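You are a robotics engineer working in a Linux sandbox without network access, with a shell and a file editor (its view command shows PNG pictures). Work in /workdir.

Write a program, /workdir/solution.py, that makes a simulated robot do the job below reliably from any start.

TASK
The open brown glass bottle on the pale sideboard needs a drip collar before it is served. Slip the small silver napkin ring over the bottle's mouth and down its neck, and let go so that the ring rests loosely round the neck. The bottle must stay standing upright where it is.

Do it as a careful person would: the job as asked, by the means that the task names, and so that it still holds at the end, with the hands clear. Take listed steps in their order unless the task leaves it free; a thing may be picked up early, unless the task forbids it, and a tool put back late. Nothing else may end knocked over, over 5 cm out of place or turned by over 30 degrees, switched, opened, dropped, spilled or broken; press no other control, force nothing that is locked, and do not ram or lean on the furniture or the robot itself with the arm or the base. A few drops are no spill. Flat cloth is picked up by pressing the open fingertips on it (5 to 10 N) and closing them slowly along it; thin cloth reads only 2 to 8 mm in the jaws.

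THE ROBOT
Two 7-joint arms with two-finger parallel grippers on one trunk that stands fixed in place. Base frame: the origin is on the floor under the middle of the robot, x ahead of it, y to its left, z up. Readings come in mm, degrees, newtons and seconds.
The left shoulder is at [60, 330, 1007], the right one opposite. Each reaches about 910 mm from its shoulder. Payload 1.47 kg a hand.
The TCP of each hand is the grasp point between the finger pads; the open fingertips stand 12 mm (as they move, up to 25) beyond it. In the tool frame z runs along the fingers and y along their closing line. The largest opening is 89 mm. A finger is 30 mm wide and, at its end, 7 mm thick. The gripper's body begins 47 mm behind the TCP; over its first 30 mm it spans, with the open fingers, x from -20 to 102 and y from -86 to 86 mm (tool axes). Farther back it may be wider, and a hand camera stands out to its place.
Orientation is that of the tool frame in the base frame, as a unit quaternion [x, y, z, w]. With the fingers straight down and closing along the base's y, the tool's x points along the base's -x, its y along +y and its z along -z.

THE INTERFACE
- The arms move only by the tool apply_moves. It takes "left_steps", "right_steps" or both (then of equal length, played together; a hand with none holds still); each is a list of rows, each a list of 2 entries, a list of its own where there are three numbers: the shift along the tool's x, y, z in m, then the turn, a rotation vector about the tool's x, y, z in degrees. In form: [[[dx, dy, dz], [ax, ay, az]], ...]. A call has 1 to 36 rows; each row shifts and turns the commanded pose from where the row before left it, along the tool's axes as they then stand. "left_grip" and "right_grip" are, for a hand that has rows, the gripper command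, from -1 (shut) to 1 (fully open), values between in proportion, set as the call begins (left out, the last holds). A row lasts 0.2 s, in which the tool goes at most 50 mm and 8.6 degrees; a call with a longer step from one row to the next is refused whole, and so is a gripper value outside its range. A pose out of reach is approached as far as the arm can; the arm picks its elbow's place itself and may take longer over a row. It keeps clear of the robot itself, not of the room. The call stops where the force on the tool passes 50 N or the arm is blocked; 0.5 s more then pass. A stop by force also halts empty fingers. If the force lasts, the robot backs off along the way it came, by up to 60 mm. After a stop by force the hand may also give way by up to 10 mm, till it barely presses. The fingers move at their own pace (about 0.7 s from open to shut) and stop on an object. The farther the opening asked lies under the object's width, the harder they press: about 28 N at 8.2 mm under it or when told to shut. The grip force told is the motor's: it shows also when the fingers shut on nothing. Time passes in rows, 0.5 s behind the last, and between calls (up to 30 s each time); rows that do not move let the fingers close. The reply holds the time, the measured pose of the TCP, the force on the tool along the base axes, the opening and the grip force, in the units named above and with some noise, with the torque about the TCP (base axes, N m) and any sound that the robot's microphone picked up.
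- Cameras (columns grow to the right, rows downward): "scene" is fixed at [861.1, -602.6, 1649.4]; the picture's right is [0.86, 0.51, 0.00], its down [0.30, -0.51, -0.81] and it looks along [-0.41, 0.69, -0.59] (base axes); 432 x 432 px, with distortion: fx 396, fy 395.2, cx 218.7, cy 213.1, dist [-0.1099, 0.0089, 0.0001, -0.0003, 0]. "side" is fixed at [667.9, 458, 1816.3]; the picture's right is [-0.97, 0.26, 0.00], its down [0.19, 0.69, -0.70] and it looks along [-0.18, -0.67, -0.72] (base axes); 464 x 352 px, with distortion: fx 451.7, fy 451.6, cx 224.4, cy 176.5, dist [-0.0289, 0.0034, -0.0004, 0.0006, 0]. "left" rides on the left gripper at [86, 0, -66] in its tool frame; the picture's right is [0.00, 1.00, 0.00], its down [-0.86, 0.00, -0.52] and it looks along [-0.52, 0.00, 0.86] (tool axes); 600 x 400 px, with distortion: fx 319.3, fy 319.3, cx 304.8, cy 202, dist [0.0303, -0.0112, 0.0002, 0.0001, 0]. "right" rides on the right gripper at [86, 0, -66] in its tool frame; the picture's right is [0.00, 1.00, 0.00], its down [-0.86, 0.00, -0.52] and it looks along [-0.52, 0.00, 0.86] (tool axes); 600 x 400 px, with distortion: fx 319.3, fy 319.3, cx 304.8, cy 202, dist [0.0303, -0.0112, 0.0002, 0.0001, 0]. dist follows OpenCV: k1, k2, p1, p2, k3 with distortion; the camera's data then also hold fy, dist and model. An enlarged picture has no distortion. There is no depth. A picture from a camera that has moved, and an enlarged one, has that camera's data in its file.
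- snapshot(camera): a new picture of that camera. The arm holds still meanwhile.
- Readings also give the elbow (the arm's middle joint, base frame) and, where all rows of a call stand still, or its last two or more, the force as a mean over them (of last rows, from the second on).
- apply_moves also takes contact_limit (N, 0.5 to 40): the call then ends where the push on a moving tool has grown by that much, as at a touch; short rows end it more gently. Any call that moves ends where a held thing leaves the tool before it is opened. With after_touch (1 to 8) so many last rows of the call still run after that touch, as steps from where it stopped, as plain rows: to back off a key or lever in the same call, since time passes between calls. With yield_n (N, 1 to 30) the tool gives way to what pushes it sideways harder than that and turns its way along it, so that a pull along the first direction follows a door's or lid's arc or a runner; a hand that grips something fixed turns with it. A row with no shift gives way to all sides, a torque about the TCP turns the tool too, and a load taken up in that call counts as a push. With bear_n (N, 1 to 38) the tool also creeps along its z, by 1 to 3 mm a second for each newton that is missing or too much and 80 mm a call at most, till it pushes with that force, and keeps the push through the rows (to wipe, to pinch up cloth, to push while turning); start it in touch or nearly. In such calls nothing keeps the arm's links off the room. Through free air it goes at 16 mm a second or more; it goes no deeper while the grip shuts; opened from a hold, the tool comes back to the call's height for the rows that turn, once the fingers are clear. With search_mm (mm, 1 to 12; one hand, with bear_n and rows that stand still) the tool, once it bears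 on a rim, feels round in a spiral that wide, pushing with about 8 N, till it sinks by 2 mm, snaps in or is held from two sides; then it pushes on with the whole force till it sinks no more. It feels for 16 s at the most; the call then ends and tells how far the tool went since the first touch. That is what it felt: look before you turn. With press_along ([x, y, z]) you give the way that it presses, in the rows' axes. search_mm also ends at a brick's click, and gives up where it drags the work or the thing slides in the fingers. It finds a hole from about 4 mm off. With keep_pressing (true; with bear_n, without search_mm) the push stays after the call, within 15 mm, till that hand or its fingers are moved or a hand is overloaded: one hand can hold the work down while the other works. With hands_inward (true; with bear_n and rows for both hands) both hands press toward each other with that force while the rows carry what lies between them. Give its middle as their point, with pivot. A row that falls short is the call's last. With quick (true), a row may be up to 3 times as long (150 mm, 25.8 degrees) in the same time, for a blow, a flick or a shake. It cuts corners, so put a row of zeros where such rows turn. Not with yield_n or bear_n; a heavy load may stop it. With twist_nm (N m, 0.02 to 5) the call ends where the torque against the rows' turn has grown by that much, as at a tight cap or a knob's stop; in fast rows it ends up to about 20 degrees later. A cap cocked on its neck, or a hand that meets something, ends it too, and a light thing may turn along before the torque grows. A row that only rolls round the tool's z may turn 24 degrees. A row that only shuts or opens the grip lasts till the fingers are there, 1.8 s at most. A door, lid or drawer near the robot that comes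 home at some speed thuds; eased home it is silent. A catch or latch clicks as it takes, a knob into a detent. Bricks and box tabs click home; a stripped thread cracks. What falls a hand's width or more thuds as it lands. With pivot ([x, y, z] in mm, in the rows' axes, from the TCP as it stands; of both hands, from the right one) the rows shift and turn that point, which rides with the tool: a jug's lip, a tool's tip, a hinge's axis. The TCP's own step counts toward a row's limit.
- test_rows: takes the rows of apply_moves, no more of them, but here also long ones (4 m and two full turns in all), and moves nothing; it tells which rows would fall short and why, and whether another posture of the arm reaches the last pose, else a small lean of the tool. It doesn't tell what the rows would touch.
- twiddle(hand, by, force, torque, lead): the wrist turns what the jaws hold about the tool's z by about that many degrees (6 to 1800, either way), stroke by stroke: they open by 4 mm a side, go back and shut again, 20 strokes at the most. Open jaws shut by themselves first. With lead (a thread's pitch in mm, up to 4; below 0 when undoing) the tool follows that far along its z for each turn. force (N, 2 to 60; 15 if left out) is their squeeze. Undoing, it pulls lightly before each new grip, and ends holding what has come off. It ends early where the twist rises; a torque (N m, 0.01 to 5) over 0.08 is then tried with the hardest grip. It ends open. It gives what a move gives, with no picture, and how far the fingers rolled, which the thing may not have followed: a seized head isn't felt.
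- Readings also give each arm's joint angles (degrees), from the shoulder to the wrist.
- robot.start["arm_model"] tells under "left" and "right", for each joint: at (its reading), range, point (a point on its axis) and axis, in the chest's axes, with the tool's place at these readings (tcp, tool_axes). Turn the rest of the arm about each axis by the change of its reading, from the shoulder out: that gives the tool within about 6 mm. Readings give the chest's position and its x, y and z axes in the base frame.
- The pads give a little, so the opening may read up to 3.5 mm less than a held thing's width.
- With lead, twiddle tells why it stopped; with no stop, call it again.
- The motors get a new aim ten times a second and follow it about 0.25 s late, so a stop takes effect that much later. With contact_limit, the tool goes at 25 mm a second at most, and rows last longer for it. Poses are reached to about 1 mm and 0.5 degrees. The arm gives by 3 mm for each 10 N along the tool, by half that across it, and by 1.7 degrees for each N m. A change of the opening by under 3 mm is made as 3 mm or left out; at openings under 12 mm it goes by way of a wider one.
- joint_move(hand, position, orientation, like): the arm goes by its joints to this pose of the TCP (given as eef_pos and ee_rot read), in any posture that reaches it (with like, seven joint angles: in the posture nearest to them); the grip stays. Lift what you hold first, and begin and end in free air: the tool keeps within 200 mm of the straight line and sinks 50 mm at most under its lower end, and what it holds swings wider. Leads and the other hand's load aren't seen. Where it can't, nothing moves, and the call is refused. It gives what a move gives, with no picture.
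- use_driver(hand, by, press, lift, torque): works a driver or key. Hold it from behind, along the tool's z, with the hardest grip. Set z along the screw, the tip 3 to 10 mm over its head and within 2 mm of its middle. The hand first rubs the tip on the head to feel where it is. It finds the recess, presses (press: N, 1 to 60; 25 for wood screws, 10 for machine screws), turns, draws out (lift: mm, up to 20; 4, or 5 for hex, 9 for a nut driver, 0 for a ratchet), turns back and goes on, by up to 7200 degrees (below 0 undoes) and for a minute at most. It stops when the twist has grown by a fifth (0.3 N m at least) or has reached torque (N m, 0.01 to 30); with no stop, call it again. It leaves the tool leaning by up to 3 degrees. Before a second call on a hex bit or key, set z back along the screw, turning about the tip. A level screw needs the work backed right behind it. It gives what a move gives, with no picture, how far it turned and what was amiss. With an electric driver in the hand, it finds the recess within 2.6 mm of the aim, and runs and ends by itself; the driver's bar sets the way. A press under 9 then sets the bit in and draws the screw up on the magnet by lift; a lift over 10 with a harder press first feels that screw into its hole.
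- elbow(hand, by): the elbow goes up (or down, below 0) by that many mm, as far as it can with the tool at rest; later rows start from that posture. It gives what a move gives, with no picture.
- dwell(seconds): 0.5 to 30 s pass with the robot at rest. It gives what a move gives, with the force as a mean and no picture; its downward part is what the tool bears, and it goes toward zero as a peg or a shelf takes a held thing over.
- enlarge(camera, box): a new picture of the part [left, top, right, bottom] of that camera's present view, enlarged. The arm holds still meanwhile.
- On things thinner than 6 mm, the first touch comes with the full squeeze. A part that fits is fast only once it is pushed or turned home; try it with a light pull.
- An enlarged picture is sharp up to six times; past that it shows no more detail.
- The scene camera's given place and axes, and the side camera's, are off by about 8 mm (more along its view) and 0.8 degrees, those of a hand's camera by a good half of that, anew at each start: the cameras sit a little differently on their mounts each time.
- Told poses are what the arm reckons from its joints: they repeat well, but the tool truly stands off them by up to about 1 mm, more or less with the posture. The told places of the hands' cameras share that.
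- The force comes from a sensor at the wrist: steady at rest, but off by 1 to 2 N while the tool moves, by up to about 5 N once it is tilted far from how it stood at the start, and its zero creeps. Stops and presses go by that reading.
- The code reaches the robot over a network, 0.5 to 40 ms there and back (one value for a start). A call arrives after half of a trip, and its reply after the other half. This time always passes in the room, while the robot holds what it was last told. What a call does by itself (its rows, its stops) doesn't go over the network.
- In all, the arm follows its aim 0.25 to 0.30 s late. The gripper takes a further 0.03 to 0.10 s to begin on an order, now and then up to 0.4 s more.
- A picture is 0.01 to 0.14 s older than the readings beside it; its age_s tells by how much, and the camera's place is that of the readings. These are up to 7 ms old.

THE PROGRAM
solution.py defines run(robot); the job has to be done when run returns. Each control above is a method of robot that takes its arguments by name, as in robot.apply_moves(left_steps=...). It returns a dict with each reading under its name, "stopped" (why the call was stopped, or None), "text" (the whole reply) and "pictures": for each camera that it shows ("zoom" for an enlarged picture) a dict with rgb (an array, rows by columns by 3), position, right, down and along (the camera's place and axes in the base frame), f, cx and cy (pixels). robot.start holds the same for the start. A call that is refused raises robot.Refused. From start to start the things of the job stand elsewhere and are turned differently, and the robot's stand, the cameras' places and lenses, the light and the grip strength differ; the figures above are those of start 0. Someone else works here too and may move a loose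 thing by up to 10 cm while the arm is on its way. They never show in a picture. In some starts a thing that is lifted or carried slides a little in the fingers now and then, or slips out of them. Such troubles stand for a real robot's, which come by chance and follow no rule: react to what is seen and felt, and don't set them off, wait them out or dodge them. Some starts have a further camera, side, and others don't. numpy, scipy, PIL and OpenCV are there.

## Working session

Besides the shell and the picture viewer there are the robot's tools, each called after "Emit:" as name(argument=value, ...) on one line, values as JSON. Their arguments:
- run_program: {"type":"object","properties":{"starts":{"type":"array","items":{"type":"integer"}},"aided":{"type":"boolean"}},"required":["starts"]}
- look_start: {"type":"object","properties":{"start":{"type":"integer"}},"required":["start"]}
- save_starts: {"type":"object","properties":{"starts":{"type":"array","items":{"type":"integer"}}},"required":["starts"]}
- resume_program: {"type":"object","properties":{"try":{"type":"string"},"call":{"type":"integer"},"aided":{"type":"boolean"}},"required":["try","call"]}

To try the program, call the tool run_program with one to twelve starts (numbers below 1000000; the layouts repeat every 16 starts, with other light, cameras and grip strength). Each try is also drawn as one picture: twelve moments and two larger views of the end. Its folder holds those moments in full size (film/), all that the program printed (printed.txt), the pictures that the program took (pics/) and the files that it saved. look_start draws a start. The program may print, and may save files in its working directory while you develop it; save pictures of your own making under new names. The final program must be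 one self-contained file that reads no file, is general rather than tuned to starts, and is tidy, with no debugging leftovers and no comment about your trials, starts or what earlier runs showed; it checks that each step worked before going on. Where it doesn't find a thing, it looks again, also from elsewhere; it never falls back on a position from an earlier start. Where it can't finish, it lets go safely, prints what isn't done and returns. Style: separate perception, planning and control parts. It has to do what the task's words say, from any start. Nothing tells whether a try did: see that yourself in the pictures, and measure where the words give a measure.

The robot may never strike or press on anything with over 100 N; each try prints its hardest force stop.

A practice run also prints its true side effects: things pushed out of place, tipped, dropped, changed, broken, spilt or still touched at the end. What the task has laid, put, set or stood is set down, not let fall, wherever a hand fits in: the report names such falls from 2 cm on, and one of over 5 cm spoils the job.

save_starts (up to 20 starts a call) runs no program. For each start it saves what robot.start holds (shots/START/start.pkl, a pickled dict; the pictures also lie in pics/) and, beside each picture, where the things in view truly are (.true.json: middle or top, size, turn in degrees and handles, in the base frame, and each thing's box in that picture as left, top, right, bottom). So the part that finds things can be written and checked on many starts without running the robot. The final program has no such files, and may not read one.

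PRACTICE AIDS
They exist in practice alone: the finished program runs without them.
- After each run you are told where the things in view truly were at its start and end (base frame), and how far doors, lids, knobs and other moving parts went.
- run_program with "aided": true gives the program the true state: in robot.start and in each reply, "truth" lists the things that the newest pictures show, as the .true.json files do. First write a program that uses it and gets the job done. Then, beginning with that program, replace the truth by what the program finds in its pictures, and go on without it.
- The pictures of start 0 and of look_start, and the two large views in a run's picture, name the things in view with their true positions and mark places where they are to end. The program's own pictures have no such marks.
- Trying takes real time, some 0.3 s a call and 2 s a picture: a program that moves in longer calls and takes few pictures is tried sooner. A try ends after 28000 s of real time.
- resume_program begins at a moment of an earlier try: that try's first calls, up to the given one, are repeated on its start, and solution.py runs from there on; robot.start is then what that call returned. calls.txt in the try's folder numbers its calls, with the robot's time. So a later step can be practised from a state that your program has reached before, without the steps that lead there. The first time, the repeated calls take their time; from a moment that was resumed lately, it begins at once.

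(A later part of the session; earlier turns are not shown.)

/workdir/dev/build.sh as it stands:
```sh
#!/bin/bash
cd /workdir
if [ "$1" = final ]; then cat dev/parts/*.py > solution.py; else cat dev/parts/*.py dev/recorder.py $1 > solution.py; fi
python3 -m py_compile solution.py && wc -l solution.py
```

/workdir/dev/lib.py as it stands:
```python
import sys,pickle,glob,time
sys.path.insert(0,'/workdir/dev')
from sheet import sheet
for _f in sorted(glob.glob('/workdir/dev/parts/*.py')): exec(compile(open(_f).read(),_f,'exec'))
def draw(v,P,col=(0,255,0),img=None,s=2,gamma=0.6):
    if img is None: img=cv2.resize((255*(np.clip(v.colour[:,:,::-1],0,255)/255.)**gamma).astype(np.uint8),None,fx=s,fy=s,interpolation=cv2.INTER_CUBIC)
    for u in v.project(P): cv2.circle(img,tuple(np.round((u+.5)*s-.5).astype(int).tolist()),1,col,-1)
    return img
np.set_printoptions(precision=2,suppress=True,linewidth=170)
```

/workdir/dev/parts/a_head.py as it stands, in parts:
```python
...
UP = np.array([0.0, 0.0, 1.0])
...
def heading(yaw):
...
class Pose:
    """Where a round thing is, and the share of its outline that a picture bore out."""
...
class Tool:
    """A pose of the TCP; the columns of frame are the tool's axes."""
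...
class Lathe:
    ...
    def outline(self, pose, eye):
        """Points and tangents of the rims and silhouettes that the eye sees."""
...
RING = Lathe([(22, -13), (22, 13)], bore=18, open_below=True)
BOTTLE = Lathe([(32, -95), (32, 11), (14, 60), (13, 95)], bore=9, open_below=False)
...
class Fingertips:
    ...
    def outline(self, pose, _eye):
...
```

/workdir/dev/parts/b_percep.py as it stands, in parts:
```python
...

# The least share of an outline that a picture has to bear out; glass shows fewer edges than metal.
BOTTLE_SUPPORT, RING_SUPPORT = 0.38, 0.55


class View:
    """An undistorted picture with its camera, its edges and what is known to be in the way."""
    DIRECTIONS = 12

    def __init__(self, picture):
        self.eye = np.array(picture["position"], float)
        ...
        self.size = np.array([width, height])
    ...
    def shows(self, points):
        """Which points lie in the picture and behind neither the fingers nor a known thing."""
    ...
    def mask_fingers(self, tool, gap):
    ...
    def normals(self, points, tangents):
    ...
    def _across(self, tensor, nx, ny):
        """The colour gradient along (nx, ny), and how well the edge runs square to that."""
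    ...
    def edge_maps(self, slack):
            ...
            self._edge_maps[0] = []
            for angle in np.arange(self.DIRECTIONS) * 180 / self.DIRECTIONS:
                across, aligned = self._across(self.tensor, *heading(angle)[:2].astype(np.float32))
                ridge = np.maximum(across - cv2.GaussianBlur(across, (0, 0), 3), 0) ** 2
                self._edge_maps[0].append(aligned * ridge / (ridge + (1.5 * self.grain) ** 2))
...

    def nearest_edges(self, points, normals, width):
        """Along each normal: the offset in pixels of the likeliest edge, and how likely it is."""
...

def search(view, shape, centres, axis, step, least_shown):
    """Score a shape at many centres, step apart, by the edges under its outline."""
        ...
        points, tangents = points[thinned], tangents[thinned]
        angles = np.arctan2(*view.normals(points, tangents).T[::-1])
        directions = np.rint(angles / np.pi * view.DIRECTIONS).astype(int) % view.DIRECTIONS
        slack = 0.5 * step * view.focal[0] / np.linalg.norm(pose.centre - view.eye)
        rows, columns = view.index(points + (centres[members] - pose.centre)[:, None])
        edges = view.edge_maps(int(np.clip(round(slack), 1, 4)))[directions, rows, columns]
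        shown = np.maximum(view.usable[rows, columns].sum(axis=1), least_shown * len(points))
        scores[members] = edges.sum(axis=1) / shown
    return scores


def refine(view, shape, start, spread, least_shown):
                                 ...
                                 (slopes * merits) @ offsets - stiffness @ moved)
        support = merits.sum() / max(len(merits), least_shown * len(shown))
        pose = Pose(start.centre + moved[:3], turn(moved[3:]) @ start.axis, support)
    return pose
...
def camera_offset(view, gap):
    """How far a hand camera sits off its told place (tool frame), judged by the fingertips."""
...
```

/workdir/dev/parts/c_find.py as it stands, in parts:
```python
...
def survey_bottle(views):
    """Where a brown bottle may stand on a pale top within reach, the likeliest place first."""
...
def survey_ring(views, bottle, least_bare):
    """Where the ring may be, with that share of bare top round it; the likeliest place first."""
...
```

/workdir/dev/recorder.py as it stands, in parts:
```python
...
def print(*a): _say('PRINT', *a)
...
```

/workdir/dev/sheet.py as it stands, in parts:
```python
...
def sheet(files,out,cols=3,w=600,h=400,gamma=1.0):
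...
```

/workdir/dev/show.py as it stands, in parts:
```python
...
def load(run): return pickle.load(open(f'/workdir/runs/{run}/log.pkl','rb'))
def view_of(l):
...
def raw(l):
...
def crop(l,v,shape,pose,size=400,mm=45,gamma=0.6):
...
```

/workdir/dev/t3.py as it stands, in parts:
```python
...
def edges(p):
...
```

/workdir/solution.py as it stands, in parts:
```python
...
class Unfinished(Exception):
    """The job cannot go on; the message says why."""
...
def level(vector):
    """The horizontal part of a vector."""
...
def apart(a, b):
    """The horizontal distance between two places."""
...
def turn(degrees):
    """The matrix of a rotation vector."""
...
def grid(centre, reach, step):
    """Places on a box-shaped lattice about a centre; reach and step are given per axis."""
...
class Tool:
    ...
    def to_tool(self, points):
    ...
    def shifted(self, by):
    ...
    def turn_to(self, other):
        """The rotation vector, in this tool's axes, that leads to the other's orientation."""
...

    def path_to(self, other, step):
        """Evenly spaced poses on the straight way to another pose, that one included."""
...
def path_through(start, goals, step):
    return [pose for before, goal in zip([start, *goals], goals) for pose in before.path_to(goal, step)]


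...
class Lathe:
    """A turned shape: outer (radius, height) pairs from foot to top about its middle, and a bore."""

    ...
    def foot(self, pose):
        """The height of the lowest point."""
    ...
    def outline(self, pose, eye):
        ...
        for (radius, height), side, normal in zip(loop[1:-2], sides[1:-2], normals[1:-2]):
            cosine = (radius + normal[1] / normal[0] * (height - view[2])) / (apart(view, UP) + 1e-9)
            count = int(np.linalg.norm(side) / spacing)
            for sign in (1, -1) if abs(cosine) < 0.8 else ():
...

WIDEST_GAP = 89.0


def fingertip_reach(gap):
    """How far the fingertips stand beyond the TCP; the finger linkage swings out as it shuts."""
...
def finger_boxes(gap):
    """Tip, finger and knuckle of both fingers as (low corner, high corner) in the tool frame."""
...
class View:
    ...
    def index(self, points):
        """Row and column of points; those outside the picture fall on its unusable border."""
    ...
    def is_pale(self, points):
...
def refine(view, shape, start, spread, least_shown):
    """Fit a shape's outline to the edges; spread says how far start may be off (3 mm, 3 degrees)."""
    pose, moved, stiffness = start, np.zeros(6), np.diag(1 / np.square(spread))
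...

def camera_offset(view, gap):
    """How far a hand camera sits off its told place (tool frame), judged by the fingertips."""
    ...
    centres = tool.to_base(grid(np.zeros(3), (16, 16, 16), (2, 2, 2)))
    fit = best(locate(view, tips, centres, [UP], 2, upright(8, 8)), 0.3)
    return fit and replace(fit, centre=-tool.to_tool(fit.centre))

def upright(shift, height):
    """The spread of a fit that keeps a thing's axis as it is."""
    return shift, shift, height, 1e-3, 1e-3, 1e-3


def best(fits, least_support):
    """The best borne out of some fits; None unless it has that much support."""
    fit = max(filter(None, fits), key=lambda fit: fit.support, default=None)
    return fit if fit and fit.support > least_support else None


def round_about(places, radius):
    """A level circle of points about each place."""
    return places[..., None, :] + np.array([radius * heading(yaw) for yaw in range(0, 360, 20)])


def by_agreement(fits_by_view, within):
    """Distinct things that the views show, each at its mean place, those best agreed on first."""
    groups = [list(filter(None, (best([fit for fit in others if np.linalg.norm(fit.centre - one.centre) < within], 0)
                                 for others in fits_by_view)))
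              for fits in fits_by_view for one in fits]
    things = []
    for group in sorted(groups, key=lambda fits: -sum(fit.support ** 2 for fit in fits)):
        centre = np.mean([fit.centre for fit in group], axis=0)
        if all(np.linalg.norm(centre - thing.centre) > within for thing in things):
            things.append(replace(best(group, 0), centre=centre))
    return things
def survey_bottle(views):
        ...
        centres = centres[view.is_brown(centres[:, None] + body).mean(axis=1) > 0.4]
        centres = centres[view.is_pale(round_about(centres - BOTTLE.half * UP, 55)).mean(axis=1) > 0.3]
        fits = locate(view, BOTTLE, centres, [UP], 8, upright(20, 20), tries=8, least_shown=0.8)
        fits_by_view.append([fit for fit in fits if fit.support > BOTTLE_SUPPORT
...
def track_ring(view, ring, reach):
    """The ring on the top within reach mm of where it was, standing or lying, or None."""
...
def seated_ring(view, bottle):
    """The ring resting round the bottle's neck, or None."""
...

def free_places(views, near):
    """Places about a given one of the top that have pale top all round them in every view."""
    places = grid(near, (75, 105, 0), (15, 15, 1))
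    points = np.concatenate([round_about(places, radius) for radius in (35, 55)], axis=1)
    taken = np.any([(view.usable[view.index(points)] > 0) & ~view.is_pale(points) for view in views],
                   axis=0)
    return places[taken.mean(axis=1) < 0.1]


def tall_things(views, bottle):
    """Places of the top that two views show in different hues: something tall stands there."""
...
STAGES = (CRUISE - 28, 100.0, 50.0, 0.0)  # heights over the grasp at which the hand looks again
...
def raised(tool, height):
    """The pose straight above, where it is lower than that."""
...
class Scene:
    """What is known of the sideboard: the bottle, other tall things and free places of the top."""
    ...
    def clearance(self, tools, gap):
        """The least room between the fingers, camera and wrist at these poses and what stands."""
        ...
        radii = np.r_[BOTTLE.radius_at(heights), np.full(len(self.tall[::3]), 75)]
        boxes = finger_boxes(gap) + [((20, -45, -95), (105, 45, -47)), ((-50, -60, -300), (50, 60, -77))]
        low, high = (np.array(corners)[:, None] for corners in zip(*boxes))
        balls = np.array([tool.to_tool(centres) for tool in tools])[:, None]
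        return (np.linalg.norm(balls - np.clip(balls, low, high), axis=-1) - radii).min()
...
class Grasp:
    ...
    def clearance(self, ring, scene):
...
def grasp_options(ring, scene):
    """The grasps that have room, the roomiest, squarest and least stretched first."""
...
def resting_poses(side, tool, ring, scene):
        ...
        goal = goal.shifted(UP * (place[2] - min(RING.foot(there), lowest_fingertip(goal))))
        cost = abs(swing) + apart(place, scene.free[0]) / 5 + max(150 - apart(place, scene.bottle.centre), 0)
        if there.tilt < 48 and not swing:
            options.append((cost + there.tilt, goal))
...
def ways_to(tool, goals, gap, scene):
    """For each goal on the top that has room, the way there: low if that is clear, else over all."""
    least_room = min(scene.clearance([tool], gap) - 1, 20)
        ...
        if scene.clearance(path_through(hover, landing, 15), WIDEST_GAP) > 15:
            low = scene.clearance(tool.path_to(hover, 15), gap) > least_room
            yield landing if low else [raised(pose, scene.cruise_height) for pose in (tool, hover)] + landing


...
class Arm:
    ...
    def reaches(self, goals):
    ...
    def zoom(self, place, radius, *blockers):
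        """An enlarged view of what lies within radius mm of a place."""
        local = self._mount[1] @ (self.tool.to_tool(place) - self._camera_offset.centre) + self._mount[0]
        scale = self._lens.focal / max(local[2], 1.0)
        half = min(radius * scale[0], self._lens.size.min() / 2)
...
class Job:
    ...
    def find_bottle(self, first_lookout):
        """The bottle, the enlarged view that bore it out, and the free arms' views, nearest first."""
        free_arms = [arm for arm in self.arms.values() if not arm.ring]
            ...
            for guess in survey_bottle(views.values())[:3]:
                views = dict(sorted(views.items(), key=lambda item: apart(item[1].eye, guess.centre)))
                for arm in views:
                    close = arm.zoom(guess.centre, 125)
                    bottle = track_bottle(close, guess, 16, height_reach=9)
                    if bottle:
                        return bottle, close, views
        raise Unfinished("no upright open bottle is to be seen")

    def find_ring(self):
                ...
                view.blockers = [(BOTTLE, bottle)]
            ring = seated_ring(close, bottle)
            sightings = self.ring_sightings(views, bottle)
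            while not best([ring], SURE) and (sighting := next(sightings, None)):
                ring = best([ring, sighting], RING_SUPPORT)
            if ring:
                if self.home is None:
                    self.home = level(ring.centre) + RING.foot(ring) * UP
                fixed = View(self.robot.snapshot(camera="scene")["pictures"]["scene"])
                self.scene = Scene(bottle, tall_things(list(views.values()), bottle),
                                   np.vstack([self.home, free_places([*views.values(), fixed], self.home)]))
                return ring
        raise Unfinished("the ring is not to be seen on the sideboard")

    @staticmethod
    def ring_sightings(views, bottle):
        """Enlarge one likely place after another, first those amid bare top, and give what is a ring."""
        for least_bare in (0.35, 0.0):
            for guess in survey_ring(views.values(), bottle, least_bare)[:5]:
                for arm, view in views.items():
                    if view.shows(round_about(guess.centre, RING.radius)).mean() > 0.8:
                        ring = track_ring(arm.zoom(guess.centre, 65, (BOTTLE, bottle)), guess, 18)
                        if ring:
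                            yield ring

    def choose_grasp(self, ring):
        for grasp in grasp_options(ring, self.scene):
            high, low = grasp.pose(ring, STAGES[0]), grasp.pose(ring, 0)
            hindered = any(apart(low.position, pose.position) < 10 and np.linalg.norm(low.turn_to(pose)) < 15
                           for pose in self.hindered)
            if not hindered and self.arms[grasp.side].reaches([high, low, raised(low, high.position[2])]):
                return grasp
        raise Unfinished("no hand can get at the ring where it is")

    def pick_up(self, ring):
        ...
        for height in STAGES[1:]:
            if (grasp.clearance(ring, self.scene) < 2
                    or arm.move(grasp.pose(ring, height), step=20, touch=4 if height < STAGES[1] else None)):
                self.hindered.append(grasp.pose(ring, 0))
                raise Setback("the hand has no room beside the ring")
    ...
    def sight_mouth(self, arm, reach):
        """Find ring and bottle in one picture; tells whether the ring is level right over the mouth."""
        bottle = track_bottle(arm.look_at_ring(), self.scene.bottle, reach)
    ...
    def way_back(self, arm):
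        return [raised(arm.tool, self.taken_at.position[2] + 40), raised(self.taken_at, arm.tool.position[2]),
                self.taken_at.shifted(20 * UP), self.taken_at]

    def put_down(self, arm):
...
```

```bash
cd /workdir; cat > dev/fits.py <<'E'
exec(open('/workdir/dev/show.py').read().split("if __name__")[0])
ims=[]
for a in sys.argv[1:]:
    run,*ns=a.split(':'); L=load(run)
    for n in ns:
        l=L[int(n)]; v=view_of(l)
        f=[f for k,f in l.get('fits',[]) if f and 'ring' in k]
        if f: ims.append(crop(l,v,RING,Pose(*f[-1]),size=300,mm=55))
        else: ims.append(cv2.resize(raw(l)[:,:,::-1],(300,300)))
sheet(ims,'/tmp/s.png',4,300,300)
E
python3 dev/fits.py 009_start26:0:4:20:24:5 009_start30:18:38:48:53:3:15 009_start34:0
```

```text
(no output)
```

View /tmp/s.png

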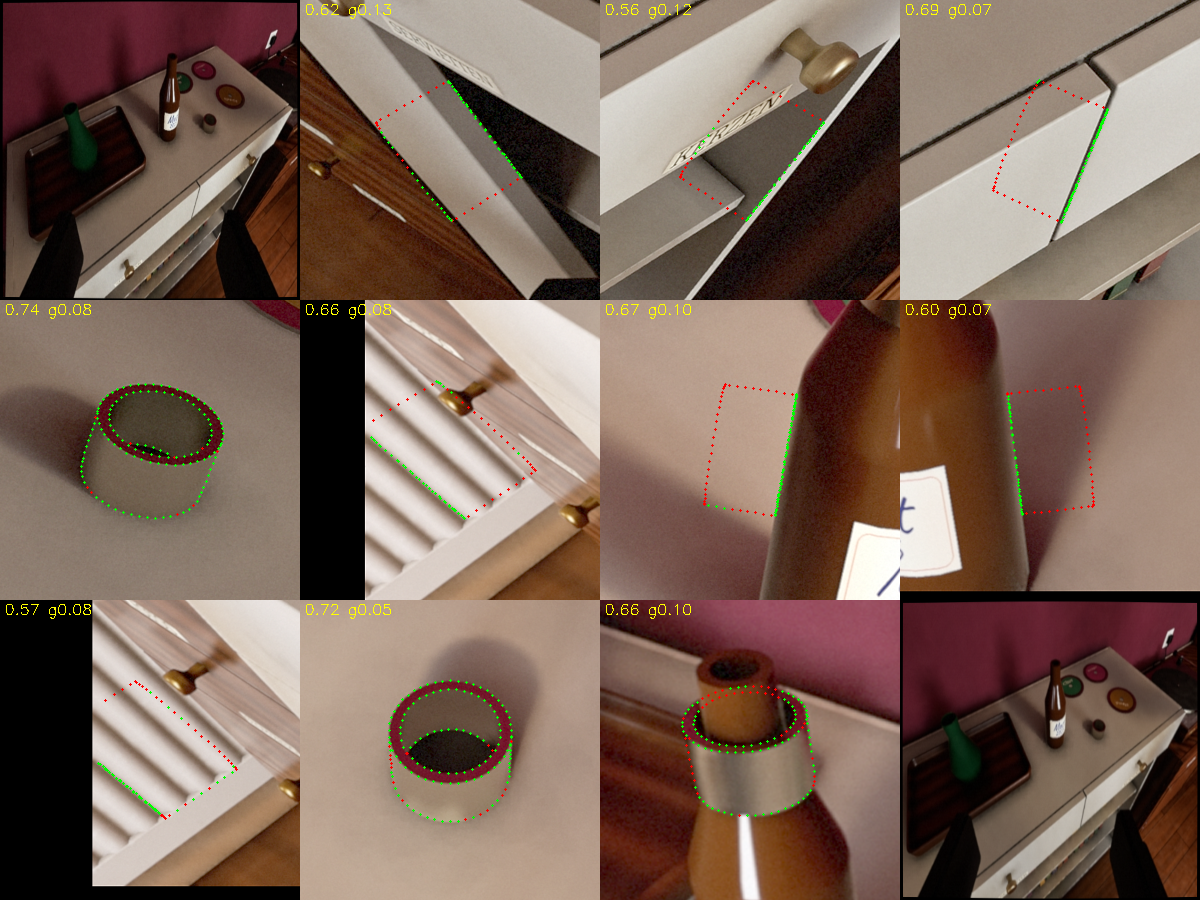

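```bash
cd /workdir; cat > dev/bal.py <<'E'
exec(open('/workdir/dev/show.py').read().split("if __name__")[0])
import collections,os
from multiprocessing import Pool
D=np.array([heading(a)[:2] for a in range(0,180,15)])
def one(run):
    out=[]
    try: L=load(run)
    except Exception: return out
    for i,l in enumerate(L):
        for k,f in l.get('fits',[]):
            if not f or 'ring' not in k and 'bottle' not in k: continue
            shape=RING if 'ring' in k else BOTTLE
            v=view_of(l); p=Pose(*f[:3])
            t=l['truth'].get('napkin ring' if 'ring' in k else 'uncapped cider bottle')
            b=l['truth'].get('uncapped cider bottle')
            if shape is RING and b and k!='held_ring': v.blockers=[(BOTTLE,Pose(np.array(b['centre']),UP))]
            P,T=shape.outline(p,v.eye); s=v.shows(P)
            if s.sum()<5: continue
            P,T=P[s],T[s]; N=v.normals(P,T); o,m=v.nearest_edges(P,N,1.0)
            w=(N@D.T)**2
            out.append((k+('_lying' if p.tilt>45 else '')+('' if t and np.linalg.norm(p.centre-t['centre'])<14 else ' FALSE'),m.mean(),(m@w/w.sum(0)).min(),run,i))
    return out
runs=[r for r in sorted(os.listdir('/workdir/runs')) if r[:3]>='006']
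S=collections.defaultdict(list)
with Pool(8) as p:
    for o in p.map(one,runs):
        for x in o: S[x[0]].append(x[1:])
for k,v in sorted(S.items()):
    a=np.array([x[:2] for x in v]); print(f'{k:26s} n{len(v):3d} mean',np.quantile(a[:,0],[0,.1,.5,.9,1]),'bal',np.quantile(a[:,1],[0,.1,.5,.9,1]),v[a[:,1].argmin()][2:],v[a[:,1].argmax()][2:])
E
nproc; time python3 dev/bal.py
```

```text
2
held_ring                  n 64 mean [0.56 0.73 0.83 0.91 0.93] bal [0.48 0.64 0.8  0.89 0.92] ('008_start23', 8) ('008_start25', 27)
seated_ring                n 30 mean [0.66 0.66 0.71 0.82 0.84] bal [0.58 0.58 0.65 0.78 0.8 ] ('009_start30', 47) ('007_start0', 12)
track_bottle               n103 mean [0.43 0.49 0.59 0.67 0.71] bal [0.38 0.43 0.55 0.63 0.68] ('007_start0', 9) ('009_start34', 22)
track_ring                 n152 mean [0.56 0.68 0.75 0.86 0.9 ] bal [0.51 0.65 0.73 0.84 0.88] ('008_start30', 28) ('009_start35', 6)
track_ring FALSE           n  5 mean [0.75 0.77 0.82 0.84 0.85] bal [0.72 0.75 0.81 0.82 0.82] ('008_start25', 20) ('008_start25', 23)
track_ring_lying           n  1 mean [0.76 0.76 0.76 0.76 0.76] bal [0.72 0.72 0.72 0.72 0.72] ('008_start30', 72) ('008_start30', 72)
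track_ring_lying FALSE     n 43 mean [0.47 0.55 0.61 0.72 0.74] bal [0.04 0.06 0.12 0.25 0.36] ('008_start30', 16) ('009_start30', 53)
real	0m6.695s
user	0m10.837s
sys	0m1.740s
```

```bash
cd /workdir; cp -r dev/parts dev/parts_v1; python3 - <<'E'
import re
def sub(f,a,b):
    s=open(f).read(); assert s.count(a)==1,(f,a,s.count(a)); open(f,'w').write(s.replace(a,b))
B='dev/parts/b_percep.py'; C='dev/parts/c_find.py'; F='dev/parts/f_job.py'
sub(B,'''# The least share of an outline that a picture has to bear out; glass shows fewer edges than metal.
BOTTLE_SUPPORT, RING_SUPPORT = 0.38, 0.55
''','''# The least share of an outline that a picture has to bear out; glass shows fewer edges than metal.
BOTTLE_SUPPORT, RING_SUPPORT = 0.3, 0.42
EDGE_NORMALS = np.array([heading(angle)[:2] for angle in range(0, 180, 15)], np.float32)
''')
sub(B,'''    DIRECTIONS = 12

''','''
''')
sub(B,'''            for angle in np.arange(self.DIRECTIONS) * 180 / self.DIRECTIONS:
                across, aligned = self._across(self.tensor, *heading(angle)[:2].astype(np.float32))
''','''            for normal in EDGE_NORMALS:
                across, aligned = self._across(self.tensor, *normal)
''')
sub(B,'''def search(view,''','''def support_of(merits, normals):
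    """The share of an outline that edges bear out, in the direction in which that is least.

    Taking the weakest direction keeps the straight edges of furniture from passing for a thing.
    """
    weights = (normals @ EDGE_NORMALS.T) ** 2
    return (merits @ weights / (weights.sum(axis=0) + 1e-9)).min(axis=-1)


def search(view,''')
sub(B,'''        angles = np.arctan2(*view.normals(points, tangents).T[::-1])
        directions = np.rint(angles / np.pi * view.DIRECTIONS).astype(int) % view.DIRECTIONS
''','''        normals = view.normals(points, tangents)
        directions = np.abs(normals @ EDGE_NORMALS.T).argmax(axis=1)
''')
sub(B,'''        shown = np.maximum(view.usable[rows, columns].sum(axis=1), least_shown * len(points))
        scores[members] = edges.sum(axis=1) / shown
''','''        shown = view.usable[rows, columns].mean(axis=1)
        scores[members] = support_of(edges, normals) / np.maximum(shown, least_shown)
''')
sub(B,'''        support = merits.sum() / max(len(merits), least_shown * len(shown))
''','''        support = support_of(merits, normals) * min(shown.mean() / least_shown, 1.0)
''')
E
cat > dev/replay.py <<'E'
# re-run the survey perception on the logged pictures of some runs
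exec(open('/workdir/dev/show.py').read().split("if __name__")[0])
import os
from multiprocessing import Pool
def one(run):
    L=load(run); out=[]
    plain=[l for l in L if l['cam'] in('left','right')][:2]
    st=[l for l in L if l.get('tool')]
    vs=[]; offs=[]
    # mount from first logged tool view
    for l in plain:
        v=View(l['pic']); m=pickle.load(open('/workdir/dev/mount.pkl','rb')) if False else None
        a=np.array([[0,1,0],[-0.8556,0,-0.5176],[-0.5176,0,0.8556]]); 
        R=v.axes.T@a; v.tool=Tool(v.eye-R@np.array([86,0,-66.]),R)
        o=camera_offset(v,88.8); offs.append(o.support if o else 0)
        if o: v.eye=v.eye+R@o.centre
        v.mask_fingers(v.tool,88.8); vs.append(v)
    tb=np.array(plain[0]['truth']['uncapped cider bottle']['centre']); tr=np.array(plain[0]['truth']['napkin ring']['centre'])
    t=time.time(); bs=survey_bottle(vs); 
    if not bs: return run+' no bottle'
    b=bs[0]
    for v in vs: v.blockers=[(BOTTLE,b)]
    rs=survey_ring(vs,b,0.35)
    f=lambda r,t:f'{np.linalg.norm(r.centre-t):.0f}/{r.support:.2f}'+'L'*int(r.tilt>45)
    return f'{run} off {np.round(offs,2)} B '+' '.join(f(r,tb) for r in bs[:3])+' R '+' '.join(f(r,tr) for r in rs[:4])+f' t{time.time()-t:.1f}'
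runs=[r for r in sorted(os.listdir('/workdir/runs')) if r[:3] in sys.argv[1:]]
with Pool(2) as p:
    for o in p.imap(one,runs): print(o)
E
time python3 dev/replay.py 006 007 008 009
```

```text
006_start13 no bottle
006_start15 no bottle
006_start21 no bottle
006_start22 no bottle
006_start7 no bottle
007_start0 off [0.71 0.38] B 6/0.63 104/0.42 107/0.34 R 4/0.60 569/0.30 239/0.29L 574/0.28L t10.2
007_start5 off [0.68 0.69] B 9/0.71 120/0.42 96/0.40 R 8/0.63 274/0.47L 263/0.35L 543/0.33 t10.6
008_start23 off [0.66 0.77] B 6/0.68 36/0.48 73/0.42 R 6/0.62 436/0.47L 213/0.32L 203/0.28 t8.5
008_start24 off [0.54 0.63] B 7/0.63 86/0.42 111/0.41 R 5/0.57 127/0.45L 367/0.37L 240/0.32L t10.1
008_start25 off [0.6  0.73] B 6/0.65 86/0.47 65/0.40 R 7/0.60 167/0.33L 549/0.30 204/0.30L t9.2
008_start26 off [0.4 0.6] B 7/0.64 53/0.46 101/0.38 R 6/0.49 168/0.34L 280/0.31L 148/0.31L t9.6
008_start27 off [0.81 0.77] B 8/0.64 95/0.40 154/0.38 R 6/0.59 416/0.40L 554/0.29 245/0.28L t9.7
008_start28 off [0.7  0.84] B 8/0.72 107/0.43 111/0.39 R 4/0.63 257/0.59L 194/0.31L 558/0.30 t10.3
008_start29 off [0.61 0.79] B 7/0.64 107/0.42 86/0.39 R 5/0.52 124/0.45L 555/0.32 161/0.31L t11.1
008_start30 off [0.59 0.64] B 9/0.57 71/0.41 344/0.34 R 8/0.46 413/0.52L 173/0.35L 478/0.34L t10.0
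008_start31 off [0.54 0.72] B 8/0.65 70/0.43 108/0.41 R 6/0.57 316/0.34L 552/0.30 256/0.30L t8.9
008_start32 off [0.62 0.79] B 7/0.65 46/0.50 105/0.44 R 6/0.59 195/0.33L 167/0.30L 555/0.30 t10.3
008_start33 off [0.59 0.63] B 8/0.67 179/0.40 348/0.38 R 6/0.52 391/0.37L 166/0.36L 121/0.34L t9.9
008_start8 off [0.77 0.79] B 8/0.63 110/0.45 86/0.39 R 7/0.60 131/0.51L 532/0.36L 205/0.32L t10.9
009_start25 off [0.61 0.73] B 7/0.64 79/0.47 55/0.39 R 5/0.60 370/0.41L 168/0.34L 549/0.31 t9.8
009_start26 off [0.44 0.56] B 7/0.64 44/0.46 101/0.36 R 7/0.46 117/0.37L 280/0.31L 150/0.30L t9.9
009_start27 off [0.82 0.75] B 9/0.63 99/0.40 160/0.35 R 6/0.64 553/0.30 246/0.30L t9.8
009_start30 off [0.64 0.6 ] B 9/0.58 80/0.39 341/0.35 R 10/0.46 415/0.50L 479/0.35L 551/0.29 t10.1
009_start34 off [0.38 0.6 ] B 8/0.58 44/0.50 84/0.47 R 8/0.53 131/0.39L 372/0.38L 521/0.33L t10.2
009_start35 off [0.71 0.76] B 6/0.73 42/0.47 82/0.43 R 5/0.56 344/0.48L 175/0.40L 313/0.34L t9.6
real	1m51.454s
user	3m21.782s
sys	0m11.364s
```

```bash
cd /workdir; diff -r dev/parts_v1 dev/parts | grep -c '^[<>]'; grep -n "support_of\|EDGE_NORMALS\|SURE\|RING_SUPPORT" dev/parts/*.py; awk 'length>100{print FILENAME":"FNR": "length}' dev/parts/*.py
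```

```text
27
dev/parts/b_percep.py:7:BOTTLE_SUPPORT, RING_SUPPORT = 0.3, 0.42
dev/parts/b_percep.py:8:EDGE_NORMALS = np.array([heading(angle)[:2] for angle in range(0, 180, 15)], np.float32)
dev/parts/b_percep.py:73:            for normal in EDGE_NORMALS:
dev/parts/b_percep.py:112:def support_of(merits, normals):
dev/parts/b_percep.py:117:    weights = (normals @ EDGE_NORMALS.T) ** 2
dev/parts/b_percep.py:132:        directions = np.abs(normals @ EDGE_NORMALS.T).argmax(axis=1)
dev/parts/b_percep.py:137:        scores[members] = support_of(edges, normals) / np.maximum(shown, least_shown)
dev/parts/b_percep.py:156:        support = support_of(merits, normals) * min(shown.mean() / least_shown, 1.0)
dev/parts/c_find.py:75:                             if fit.support > RING_SUPPORT - 0.15])
dev/parts/c_find.py:82:    return best(ring_fits(view, places, 2, least_shown=0.6), RING_SUPPORT)
dev/parts/c_find.py:90:    return best(locate(view, RING, centres, axes, 2, (3, 3, 3, 6, 6, 6)), RING_SUPPORT)
dev/parts/c_find.py:97:    return best([fit for fit in fits if np.linalg.norm(fit.centre - seat) < 10], RING_SUPPORT)
dev/parts/f_job.py:8:SURE = 0.68  # a ring borne out this well ends the search
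dev/parts/f_job.py:105:            while not best([ring], SURE) and (sighting := next(sightings, None)):
dev/parts/f_job.py:106:                ring = best([ring, sighting], RING_SUPPORT)
dev/parts/a_head.py:112: 104
dev/parts/a_head.py:124: 101
dev/parts/a_head.py:179: 101
dev/parts/b_percep.py:142: 101
dev/parts/c_find.py:21: 117
dev/parts/c_find.py:42: 103
dev/parts/c_find.py:104: 101
dev/parts/d_plan.py:64: 105
dev/parts/d_plan.py:136: 109
dev/parts/d_plan.py:145: 101
dev/parts/d_plan.py:152: 109
dev/parts/e_ctrl.py:103: 105
dev/parts/f_job.py:81: 102
dev/parts/f_job.py:89: 102
dev/parts/f_job.py:112: 108
dev/parts/f_job.py:118: 105
dev/parts/f_job.py:130: 109
dev/parts/f_job.py:132: 106
dev/parts/f_job.py:147: 109
dev/parts/f_job.py:171: 104
dev/parts/f_job.py:193: 110
```

```bash
cd /workdir; cat > dev/edit.py <<'E'
import glob
def sub(key,a,b):
    f,=glob.glob(f'/workdir/dev/parts/{key}_*.py')
    s=open(f).read(); assert s.count(a)==1,(f,a,s.count(a)); open(f,'w').write(s.replace(a,b))
E
python3 - <<'E'
exec(open('/workdir/dev/edit.py').read())
sub('a','''    return [pose for before, goal in zip([start, *goals], goals) for pose in before.path_to(goal, step)]
''','''    """Evenly spaced poses on the straight ways from a pose through some goals."""
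    legs = zip([start, *goals], goals)
    return [pose for before, goal in legs for pose in before.path_to(goal, step)]
''')
sub('a','''"""A turned shape: outer (radius, height) pairs from foot to top about its middle, and a bore."""''',
'''"""A turned shape: (radius, height over its middle) pairs from foot to top, and a bore."""''')
sub('a','''            cosine = (radius + normal[1] / normal[0] * (height - view[2])) / (apart(view, UP) + 1e-9)
''','''            radius_at_eye = radius + normal[1] / normal[0] * (height - view[2])
            cosine = radius_at_eye / (np.hypot(*view[:2]) + 1e-9)
''')
sub('b','''"""Fit a shape's outline to the edges; spread says how far start may be off (3 mm, 3 degrees)."""''',
'''"""Fit a shape's outline to the edges; spread gives start's likely error in shift and turn."""''')
sub('c','''

def upright(shift, height):
    """The spread of a fit that keeps a thing's axis as it is."""
    return shift, shift, height, 1e-3, 1e-3, 1e-3


def best(fits, least_support):
    """The best borne out of some fits; None unless it has that much support."""
    fit = max(filter(None, fits), key=lambda fit: fit.support, default=None)
    return fit if fit and fit.support > least_support else None
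''','')
sub('b','''def camera_offset(''','''def upright(shift, height):
    """The spread of a fit that keeps a thing's axis as it is."""
    return shift, shift, height, 1e-3, 1e-3, 1e-3


def best(fits, least_support):
    """The best borne out of some fits; None unless it has that much support."""
    fit = max(filter(None, fits), key=lambda fit: fit.support, default=None)
    return fit if fit and fit.support > least_support else None


def near(fits, place, within):
    return [fit for fit in fits if np.linalg.norm(fit.centre - place) < within]


def camera_offset(''')
sub('b','upright(8, 8)), 0.3)','upright(8, 8)), 0.25)')
sub('c','''    groups = [list(filter(None, (best([fit for fit in others if np.linalg.norm(fit.centre - one.centre) < within], 0)
                                 for others in fits_by_view)))
              for fits in fits_by_view for one in fits]
''','''    def agreeing_with(fit):
        matches = (best(near(fits, fit.centre, within), 0) for fits in fits_by_view)
        return list(filter(None, matches))

    groups = [agreeing_with(fit) for fits in fits_by_view for fit in fits]
''')
sub('c','''        if all(np.linalg.norm(centre - thing.centre) > within for thing in things):
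''','''        if not near(things, centre, within):
''')
sub('c','''        centres = centres[view.is_pale(round_about(centres - BOTTLE.half * UP, 55)).mean(axis=1) > 0.3]
''','''        round_foot = round_about(centres - BOTTLE.half * UP, 55)
        centres = centres[view.is_pale(round_foot).mean(axis=1) > 0.3]
''')
sub('c','''best([fit for fit in fits if np.linalg.norm(fit.centre - seat) < 10], RING_SUPPORT)''','''best(near(fits, seat, 10), RING_SUPPORT)''')
sub('c','''def free_places(views, near):
    """Places about a given one of the top that have pale top all round them in every view."""
    places = grid(near, (75, 105, 0), (15, 15, 1))
    points = np.concatenate([round_about(places, radius) for radius in (35, 55)], axis=1)
    taken = np.any([(view.usable[view.index(points)] > 0) & ~view.is_pale(points) for view in views],
                   axis=0)
    return places[taken.mean(axis=1) < 0.1]
''','''def free_places(views, about):
    """Places about a given one of the top that have pale top all round them in every view."""
    places = grid(about, (75, 105, 0), (15, 15, 1))
    points = np.concatenate([round_about(places, radius) for radius in (35, 55)], axis=1)
    taken = [(view.usable[view.index(points)] > 0) & ~view.is_pale(points) for view in views]
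    return places[np.any(taken, axis=0).mean(axis=1) < 0.1]
''')
sub('c','RING_SUPPORT - 0.15','RING_SUPPORT - 0.12')
sub('d','''        boxes = finger_boxes(gap) + [((20, -45, -95), (105, 45, -47)), ((-50, -60, -300), (50, 60, -77))]
        low, high = (np.array(corners)[:, None] for corners in zip(*boxes))
''','''        boxes = finger_boxes(gap) + [CAMERA_BOX, WRIST_BOX]
        low, high = (np.array(corners)[:, None] for corners in zip(*boxes))
''')
sub('a','''WIDEST_GAP = 89.0
''','''WIDEST_GAP = 89.0
CAMERA_BOX = (20, -45, -95), (105, 45, -47)  # opposite corners in the tool frame
WRIST_BOX = (-50, -60, -300), (50, 60, -77)
''')
sub('d','''        cost = abs(swing) + apart(place, scene.free[0]) / 5 + max(150 - apart(place, scene.bottle.centre), 0)
''','''        crowding = max(150 - apart(place, scene.bottle.centre), 0)
        cost = abs(swing) + apart(place, scene.free[0]) / 5 + crowding
''')
sub('d','''"""For each goal on the top that has room, the way there: low if that is clear, else over all."""''',
'''"""For each goal on the top that has room, the way there: low if clear, else over all."""''')
sub('d','''            low = scene.clearance(tool.path_to(hover, 15), gap) > least_room
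            yield landing if low else [raised(pose, scene.cruise_height) for pose in (tool, hover)] + landing
''','''            if scene.clearance(tool.path_to(hover, 15), gap) > least_room:
                yield landing
            else:
                yield [raised(pose, scene.cruise_height) for pose in (tool, hover)] + landing
''')
sub('e','''        local = self._mount[1] @ (self.tool.to_tool(place) - self._camera_offset.centre) + self._mount[0]
''','''        origin, axes = self._mount
        local = origin + axes @ (self.tool.to_tool(place) - self._camera_offset.centre)
''')
sub('f','''SURE = 0.68 ''','''SURE = 0.6 ''')
sub('f','''"""The bottle, the enlarged view that bore it out, and the free arms' views, nearest first."""''',
'''"""The bottle, the enlarged view that shows it, and the free arms' views, nearest first."""''')
sub('f','''                views = dict(sorted(views.items(), key=lambda item: apart(item[1].eye, guess.centre)))
                for arm in views:
''','''                nearest_first = sorted(views, key=lambda arm: apart(views[arm].eye, guess.centre))
                for arm in nearest_first:
''')
sub('f','''                        return bottle, close, views
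''','''                        return bottle, close, {arm: views[arm] for arm in nearest_first}
''')
sub('f','''            ring = seated_ring(close, bottle)
            sightings = self.ring_sightings(views, bottle)
            while not best([ring], SURE) and (sighting := next(sightings, None)):
                ring = best([ring, sighting], RING_SUPPORT)
            if ring:
                if self.home is None:
                    self.home = level(ring.centre) + RING.foot(ring) * UP
                fixed = View(self.robot.snapshot(camera="scene")["pictures"]["scene"])
                self.scene = Scene(bottle, tall_things(list(views.values()), bottle),
                                   np.vstack([self.home, free_places([*views.values(), fixed], self.home)]))
                return ring
        raise Unfinished("the ring is not to be seen on the sideboard")

    @staticmethod
    def ring_sightings(views, bottle):
        """Enlarge one likely place after another, first those amid bare top, and give what is a ring."""
        for least_bare in (0.35, 0.0):
            for guess in survey_ring(views.values(), bottle, least_bare)[:5]:
                for arm, view in views.items():
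                    if view.shows(round_about(guess.centre, RING.radius)).mean() > 0.8:
                        ring = track_ring(arm.zoom(guess.centre, 65, (BOTTLE, bottle)), guess, 18)
                        if ring:
                            yield ring

    def choose_grasp(self, ring):
        for grasp in grasp_options(ring, self.scene):
            high, low = grasp.pose(ring, STAGES[0]), grasp.pose(ring, 0)
            hindered = any(apart(low.position, pose.position) < 10 and np.linalg.norm(low.turn_to(pose)) < 15
                           for pose in self.hindered)
            if not hindered and self.arms[grasp.side].reaches([high, low, raised(low, high.position[2])]):
                return grasp
''','''            ring = seated_ring(close, bottle) or self.ring_on_top(views, bottle)
            if ring:
                self.note_scene(list(views.values()), bottle, ring)
                return ring
        raise Unfinished("the ring is not to be seen on the sideboard")

    @staticmethod
    def ring_on_top(views, bottle):
        """Enlarge one likely place after another, first those amid bare top; None if none is it."""
        ring = None
        for least_bare in (0.35, 0.0):
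            guesses = survey_ring(views.values(), bottle, least_bare)[:5]
            for guess, arm in product(guesses, views):
                if views[arm].shows(round_about(guess.centre, RING.radius)).mean() > 0.8:
                    close = arm.zoom(guess.centre, 65, (BOTTLE, bottle))
                    ring = best([ring, track_ring(close, guess, 18)], RING_SUPPORT)
                    if ring and ring.support > SURE:
                        return ring
        return ring

    def note_scene(self, views, bottle, ring):
        if self.home is None:
            self.home = level(ring.centre) + RING.foot(ring) * UP
        fixed = View(self.robot.snapshot(camera="scene")["pictures"]["scene"])
        free = np.vstack([self.home, free_places([*views, fixed], self.home)])
        self.scene = Scene(bottle, tall_things(views, bottle), free)

    def choose_grasp(self, ring):
        for grasp in grasp_options(ring, self.scene):
            high, low = grasp.pose(ring, STAGES[0]), grasp.pose(ring, 0)
            down_and_up = [high, low, raised(low, high.position[2])]
            if not any(map(low.is_near, self.hindered)) and self.arms[grasp.side].reaches(down_and_up):
                return grasp
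''')
sub('f','''            if not any(map(low.is_near, self.hindered)) and self.arms[grasp.side].reaches(down_and_up):
''','''            hindered = any(map(low.is_near, self.hindered))
            if not hindered and self.arms[grasp.side].reaches(down_and_up):
''')
sub('a','''    def path_to(self, other, step):''','''    def is_near(self, other):
        return (apart(self.position, other.position) < 10
                and np.linalg.norm(self.turn_to(other)) < 15)

    def path_to(self, other, step):''')
sub('f','''            if (grasp.clearance(ring, self.scene) < 2
                    or arm.move(grasp.pose(ring, height), step=20, touch=4 if height < STAGES[1] else None)):
''','''            touch = 4 if height < STAGES[1] else None
            cramped = grasp.clearance(ring, self.scene) < 2
            if cramped or arm.move(grasp.pose(ring, height), step=20, touch=touch):
''')
sub('f','''"""Find ring and bottle in one picture; tells whether the ring is level right over the mouth."""''',
'''"""Find ring and bottle in one picture; tells whether the ring is level over the mouth."""''')
sub('f','''        return [raised(arm.tool, self.taken_at.position[2] + 40), raised(self.taken_at, arm.tool.position[2]),
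                self.taken_at.shifted(20 * UP), self.taken_at]
''','''        """The way to where the held ring was taken."""
        height = max(arm.tool.position[2], self.taken_at.position[2] + 40)
        return [raised(arm.tool, height), raised(self.taken_at, height),
                self.taken_at.shifted(20 * UP), self.taken_at]
''')
E
awk 'length>100{print FILENAME":"FNR": "length}' dev/parts/*.py; dev/build.sh final; python3 -m pyflakes solution.py 2>&1 | head
```

```text
1029 solution.py
python3.13: No module named pyflakes
```

Emit:
run_program(starts=[40,41,42,43])

```text
start 40: the program ran to its end; ended at 58 s after 39 calls; force stops 0; side effects: none; picture: runs/010_start40/film.png
truly, at the start (base frame, mm): napkin ring middle [660.0, -60.0, 1033.0], turned -90.0 degrees; uncapped cider bottle middle [720.0, 80.0, 1115.0], turned -90.0 degrees
truly, at the end (base frame, mm): napkin ring middle [719.0, 80.0, 1178.0], turned -78.0 degrees; uncapped cider bottle middle [720.0, 80.0, 1115.0], turned -90.0 degrees; music disc middle [710.0, -230.0, 1021.0], turned 47.0 degrees; bud vase middle [770.0, 350.0, 1096.0], turned -90.0 degrees
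truly, parts that move: white sideboard candle drawer slides from 0 (shut) to 296 (open) mm: 0 at the start, 0 to 0 on the way, 0 at the end; white sideboard napkin drawer slides from 0 (shut) to 296 (open) mm: 0 at the start, 0 to 0 on the way, 0 at the end
Done: the ring rests round the neck of the upright bottle.

start 41: the program ran to its end; ended at 56 s after 37 calls; force stops 0; side effects: none; picture: runs/010_start41/film.png
truly, at the start (base frame, mm): napkin ring middle [610.0, -110.0, 1033.0], turned -90.0 degrees; uncapped cider bottle middle [670.0, 30.0, 1115.0], turned -90.0 degrees
truly, at the end (base frame, mm): napkin ring middle [670.0, 30.0, 1179.0], turned -80.0 degrees; uncapped cider bottle middle [670.0, 30.0, 1115.0], turned -90.0 degrees; music disc middle [660.0, -280.0, 1021.0], turned 47.0 degrees; bud vase middle [720.0, 300.0, 1096.0], turned -90.0 degrees; serving tray middle [720.0, 300.0, 1032.0], turned -90.0 degrees; white sideboard napkin drawer middle [637.0, 275.0, 934.0], slid to 0.0 (shut 0.0, open 296.0); white sideboard candle drawer middle [637.0, -215.0, 934.0], slid to 0.0 (shut 0.0, open 296.0)
truly, parts that move: white sideboard napkin drawer slides from 0 (shut) to 296 (open) mm: 0 at the start, 0 to 0 on the way, 0 at the end; white sideboard candle drawer slides from 0 (shut) to 296 (open) mm: 0 at the start, 0 to 0 on the way, 0 at the end
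Done: the ring rests round the neck of the upright bottle.

start 42: the program ran to its end; ended at 59 s after 39 calls; force stops 0; side effects: none; picture: runs/010_start42/film.png
truly, at the start (base frame, mm): napkin ring middle [660.0, -110.0, 1033.0], turned -90.0 degrees; uncapped cider bottle middle [720.0, 30.0, 1115.0], turned -90.0 degrees
truly, at the end (base frame, mm): napkin ring middle [720.0, 30.0, 1178.0], turned -79.0 degrees; uncapped cider bottle middle [720.0, 30.0, 1115.0], turned -90.0 degrees; music disc middle [710.0, -280.0, 1021.0], turned 47.0 degrees; bud vase middle [770.0, 300.0, 1096.0], turned -90.0 degrees
truly, parts that move: white sideboard candle drawer slides from 0 (shut) to 296 (open) mm: 0 at the start, 0 to 0 on the way, 0 at the end; white sideboard napkin drawer slides from 0 (shut) to 296 (open) mm: 0 at the start, 0 to 0 on the way, 0 at the end
Done: the ring rests round the neck of the upright bottle.

start 43: the program ran to its end; ended at 55 s after 37 calls; force stops 0; side effects: none; picture: runs/010_start43/film.png
truly, at the start (base frame, mm): napkin ring middle [610.0, -160.0, 1033.0], turned -90.0 degrees; uncapped cider bottle middle [670.0, -20.0, 1115.0], turned -90.0 degrees
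truly, at the end (base frame, mm): napkin ring middle [669.0, -20.0, 1179.0], turned -84.0 degrees; uncapped cider bottle middle [670.0, -20.0, 1115.0], turned -90.0 degrees; bud vase middle [720.0, 250.0, 1096.0], turned -90.0 degrees; music disc middle [660.0, -330.0, 1021.0], turned 47.0 degrees; serving tray middle [720.0, 250.0, 1032.0], turned -90.0 degrees; white sideboard candle drawer middle [637.0, -265.0, 934.0], slid to 0.0 (shut 0.0, open 296.0); white sideboard napkin drawer middle [637.0, 225.0, 934.0], slid to 0.0 (shut 0.0, open 296.0)
truly, parts that move: white sideboard napkin drawer slides from 0 (shut) to 296 (open) mm: 0 at the start, 0 to 0 on the way, 0 at the end; white sideboard candle drawer slides from 0 (shut) to 296 (open) mm: 0 at the start, 0 to 0 on the way, 0 at the end
Done: the ring rests round the neck of the upright bottle.
```

```bash
cd /workdir; cp solution.py dev/final_v1.py; sed -n '/^def lay/,/^def run/p' runs/005_start7/solution.py | head -60; sed -n '/^def run/,$p' runs/005_start7/solution.py | head -60; wc -l dev/head.py
```

```text
def lay(a,spot,axis_deg):
    h=a.hand
    aim=a.ring; R,d=facing(h,aim)
    if a.T['napkin ring']['tilt']%180<20 or a.T['napkin ring']['tilt']>160:
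        a.move(np.r_[aim[:2],1120],R,grip=1)
        a.move(np.r_[aim[:2],1047]-3*d,R,step=25)
        a.go([[[0,0,0],[0,0,0]]],grip=-1)
        a.move(a.p+[0,0,60],R)
        off=a.R.T@(a.ring-a.p)
        R=tool_frame(10,-12)
        a.move(np.r_[spot,1110],R)
        a.move(np.r_[spot,1048]-R@off,R,step=20)
        a.go([[[0,0,0],[0,0,0]]]*3,grip=1)
        a.move(a.p+[0,0,70],R)
    state(a,'laid')
    ax=a.T['napkin ring']['yaw']+90
    ax=(ax-10+90)%180-90+10
    R=tool_frame(ax,0); aim=a.ring
    a.move(np.r_[aim[:2],1110],R,grip=1); a.move(np.r_[aim[:2],1050],R,step=25)
    a.go([[[0,0,0],[0,0,0]]],grip=-1); z=a.p[2]
    a.move(a.p+[0,0,10],R); R=tool_frame(axis_deg,0); a.move(np.r_[spot,z+10],R); a.move(np.r_[spot,z+.5],R)
    a.go([[[0,0,0],[0,0,0]]]*3,grip=1); a.move(a.p+[0,0,80],R); state(a,'turned')
def job(robot):
    a=Arm(robot,'right'); h='right'
    a.go([[[0,0,0],[0,0,20]]]*8)
    spot=np.array([560,-230.])
    for rise in (0,14):
      for rel in (0,30,60,90,-45,-80):
        R,d=facing(h,np.r_[spot,0]); yaw=np.degrees(np.arctan2(d[1],d[0]))
        lay(a,spot,yaw+rel)
        if a.ring[2]<1036: say('not lying'); continue
        a.move(np.r_[spot,1290]-150*d,R,grip=1); a.snap('lyingfar')
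        a.move(np.r_[spot,1130]-60*d,R,grip=1); a.snap('lyingnear')
        ax=a.T['napkin ring']['yaw']+90; ax=(ax-yaw-rel+90)%180-90+yaw+rel; u=hv(ax)
        corner=R@np.array([-15,0,24.5])
        c=np.r_[a.ring[:2],1020+31]
        a.move(c-38*u-corner+[0,0,30],R,grip=-1); a.move(c-38*u-corner,R,step=15); a.move(c-28*u-corner,R,step=15)
        r=a.move(c+14*u-corner+[0,0,rise],R,step=5,contact_limit=5)
        state(a,f'== rise {rise} rel {rel} F {r[h+"_wrist_force"]}')
        a.move(a.p+[0,0,50],R); a.go([[[0,0,0],[0,0,0]]]*3); state(a,'   after')
def run(robot):
    try: job(robot)
    finally:
        pickle.dump(LOG,open('log.pkl','wb')); open('out.txt','w').write('\n'.join(OUT))
def hv(deg): return np.array([np.cos(np.radians(deg)),np.sin(np.radians(deg)),0])
def lay(a,spot,axis_deg):
    h=a.hand
    aim=a.ring; R,d=facing(h,aim)
    if a.T['napkin ring']['tilt']%180<20 or a.T['napkin ring']['tilt']>160:
        a.move(np.r_[aim[:2],1120],R,grip=1)
        a.move(np.r_[aim[:2],1047]-3*d,R,step=25)
        a.go([[[0,0,0],[0,0,0]]],grip=-1)
        a.move(a.p+[0,0,60],R)
        off=a.R.T@(a.ring-a.p)
        R=tool_frame(10,-12)
        a.move(np.r_[spot,1110],R)
        a.move(np.r_[spot,1048]-R@off,R,step=20)
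        a.go([[[0,0,0],[0,0,0]]]*3,grip=1)
        a.move(a.p+[0,0,70],R)
    state(a,'laid')
    ax=a.T['napkin ring']['yaw']+90
    ax=(ax-10+90)%180-90+10
    R=tool_frame(ax,0); aim=a.ring
    a.move(np.r_[aim[:2],1110],R,grip=1); a.move(np.r_[aim[:2],1050],R,step=25)
    a.go([[[0,0,0],[0,0,0]]],grip=-1); z=a.p[2]
    a.move(a.p+[0,0,10],R); R=tool_frame(axis_deg,0); a.move(np.r_[spot,z+10],R); a.move(np.r_[spot,z+.5],R)
    a.go([[[0,0,0],[0,0,0]]]*3,grip=1); a.move(a.p+[0,0,80],R); state(a,'turned')
def job(robot):
    a=Arm(robot,'right'); h='right'
    a.go([[[0,0,0],[0,0,20]]]*8)
    spot=np.array([560,-230.])
    for rise in (0,14):
      for rel in (0,30,60,90,-45,-80):
        R,d=facing(h,np.r_[spot,0]); yaw=np.degrees(np.arctan2(d[1],d[0]))
        lay(a,spot,yaw+rel)
        if a.ring[2]<1036: say('not lying'); continue
        a.move(np.r_[spot,1290]-150*d,R,grip=1); a.snap('lyingfar')
        a.move(np.r_[spot,1130]-60*d,R,grip=1); a.snap('lyingnear')
        ax=a.T['napkin ring']['yaw']+90; ax=(ax-yaw-rel+90)%180-90+yaw+rel; u=hv(ax)
        corner=R@np.array([-15,0,24.5])
        c=np.r_[a.ring[:2],1020+31]
        a.move(c-38*u-corner+[0,0,30],R,grip=-1); a.move(c-38*u-corner,R,step=15); a.move(c-28*u-corner,R,step=15)
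        r=a.move(c+14*u-corner+[0,0,rise],R,step=5,contact_limit=5)
        state(a,f'== rise {rise} rel {rel} F {r[h+"_wrist_force"]}')
        a.move(a.p+[0,0,50],R); a.go([[[0,0,0],[0,0,0]]]*3); state(a,'   after')
63 dev/head.py
```

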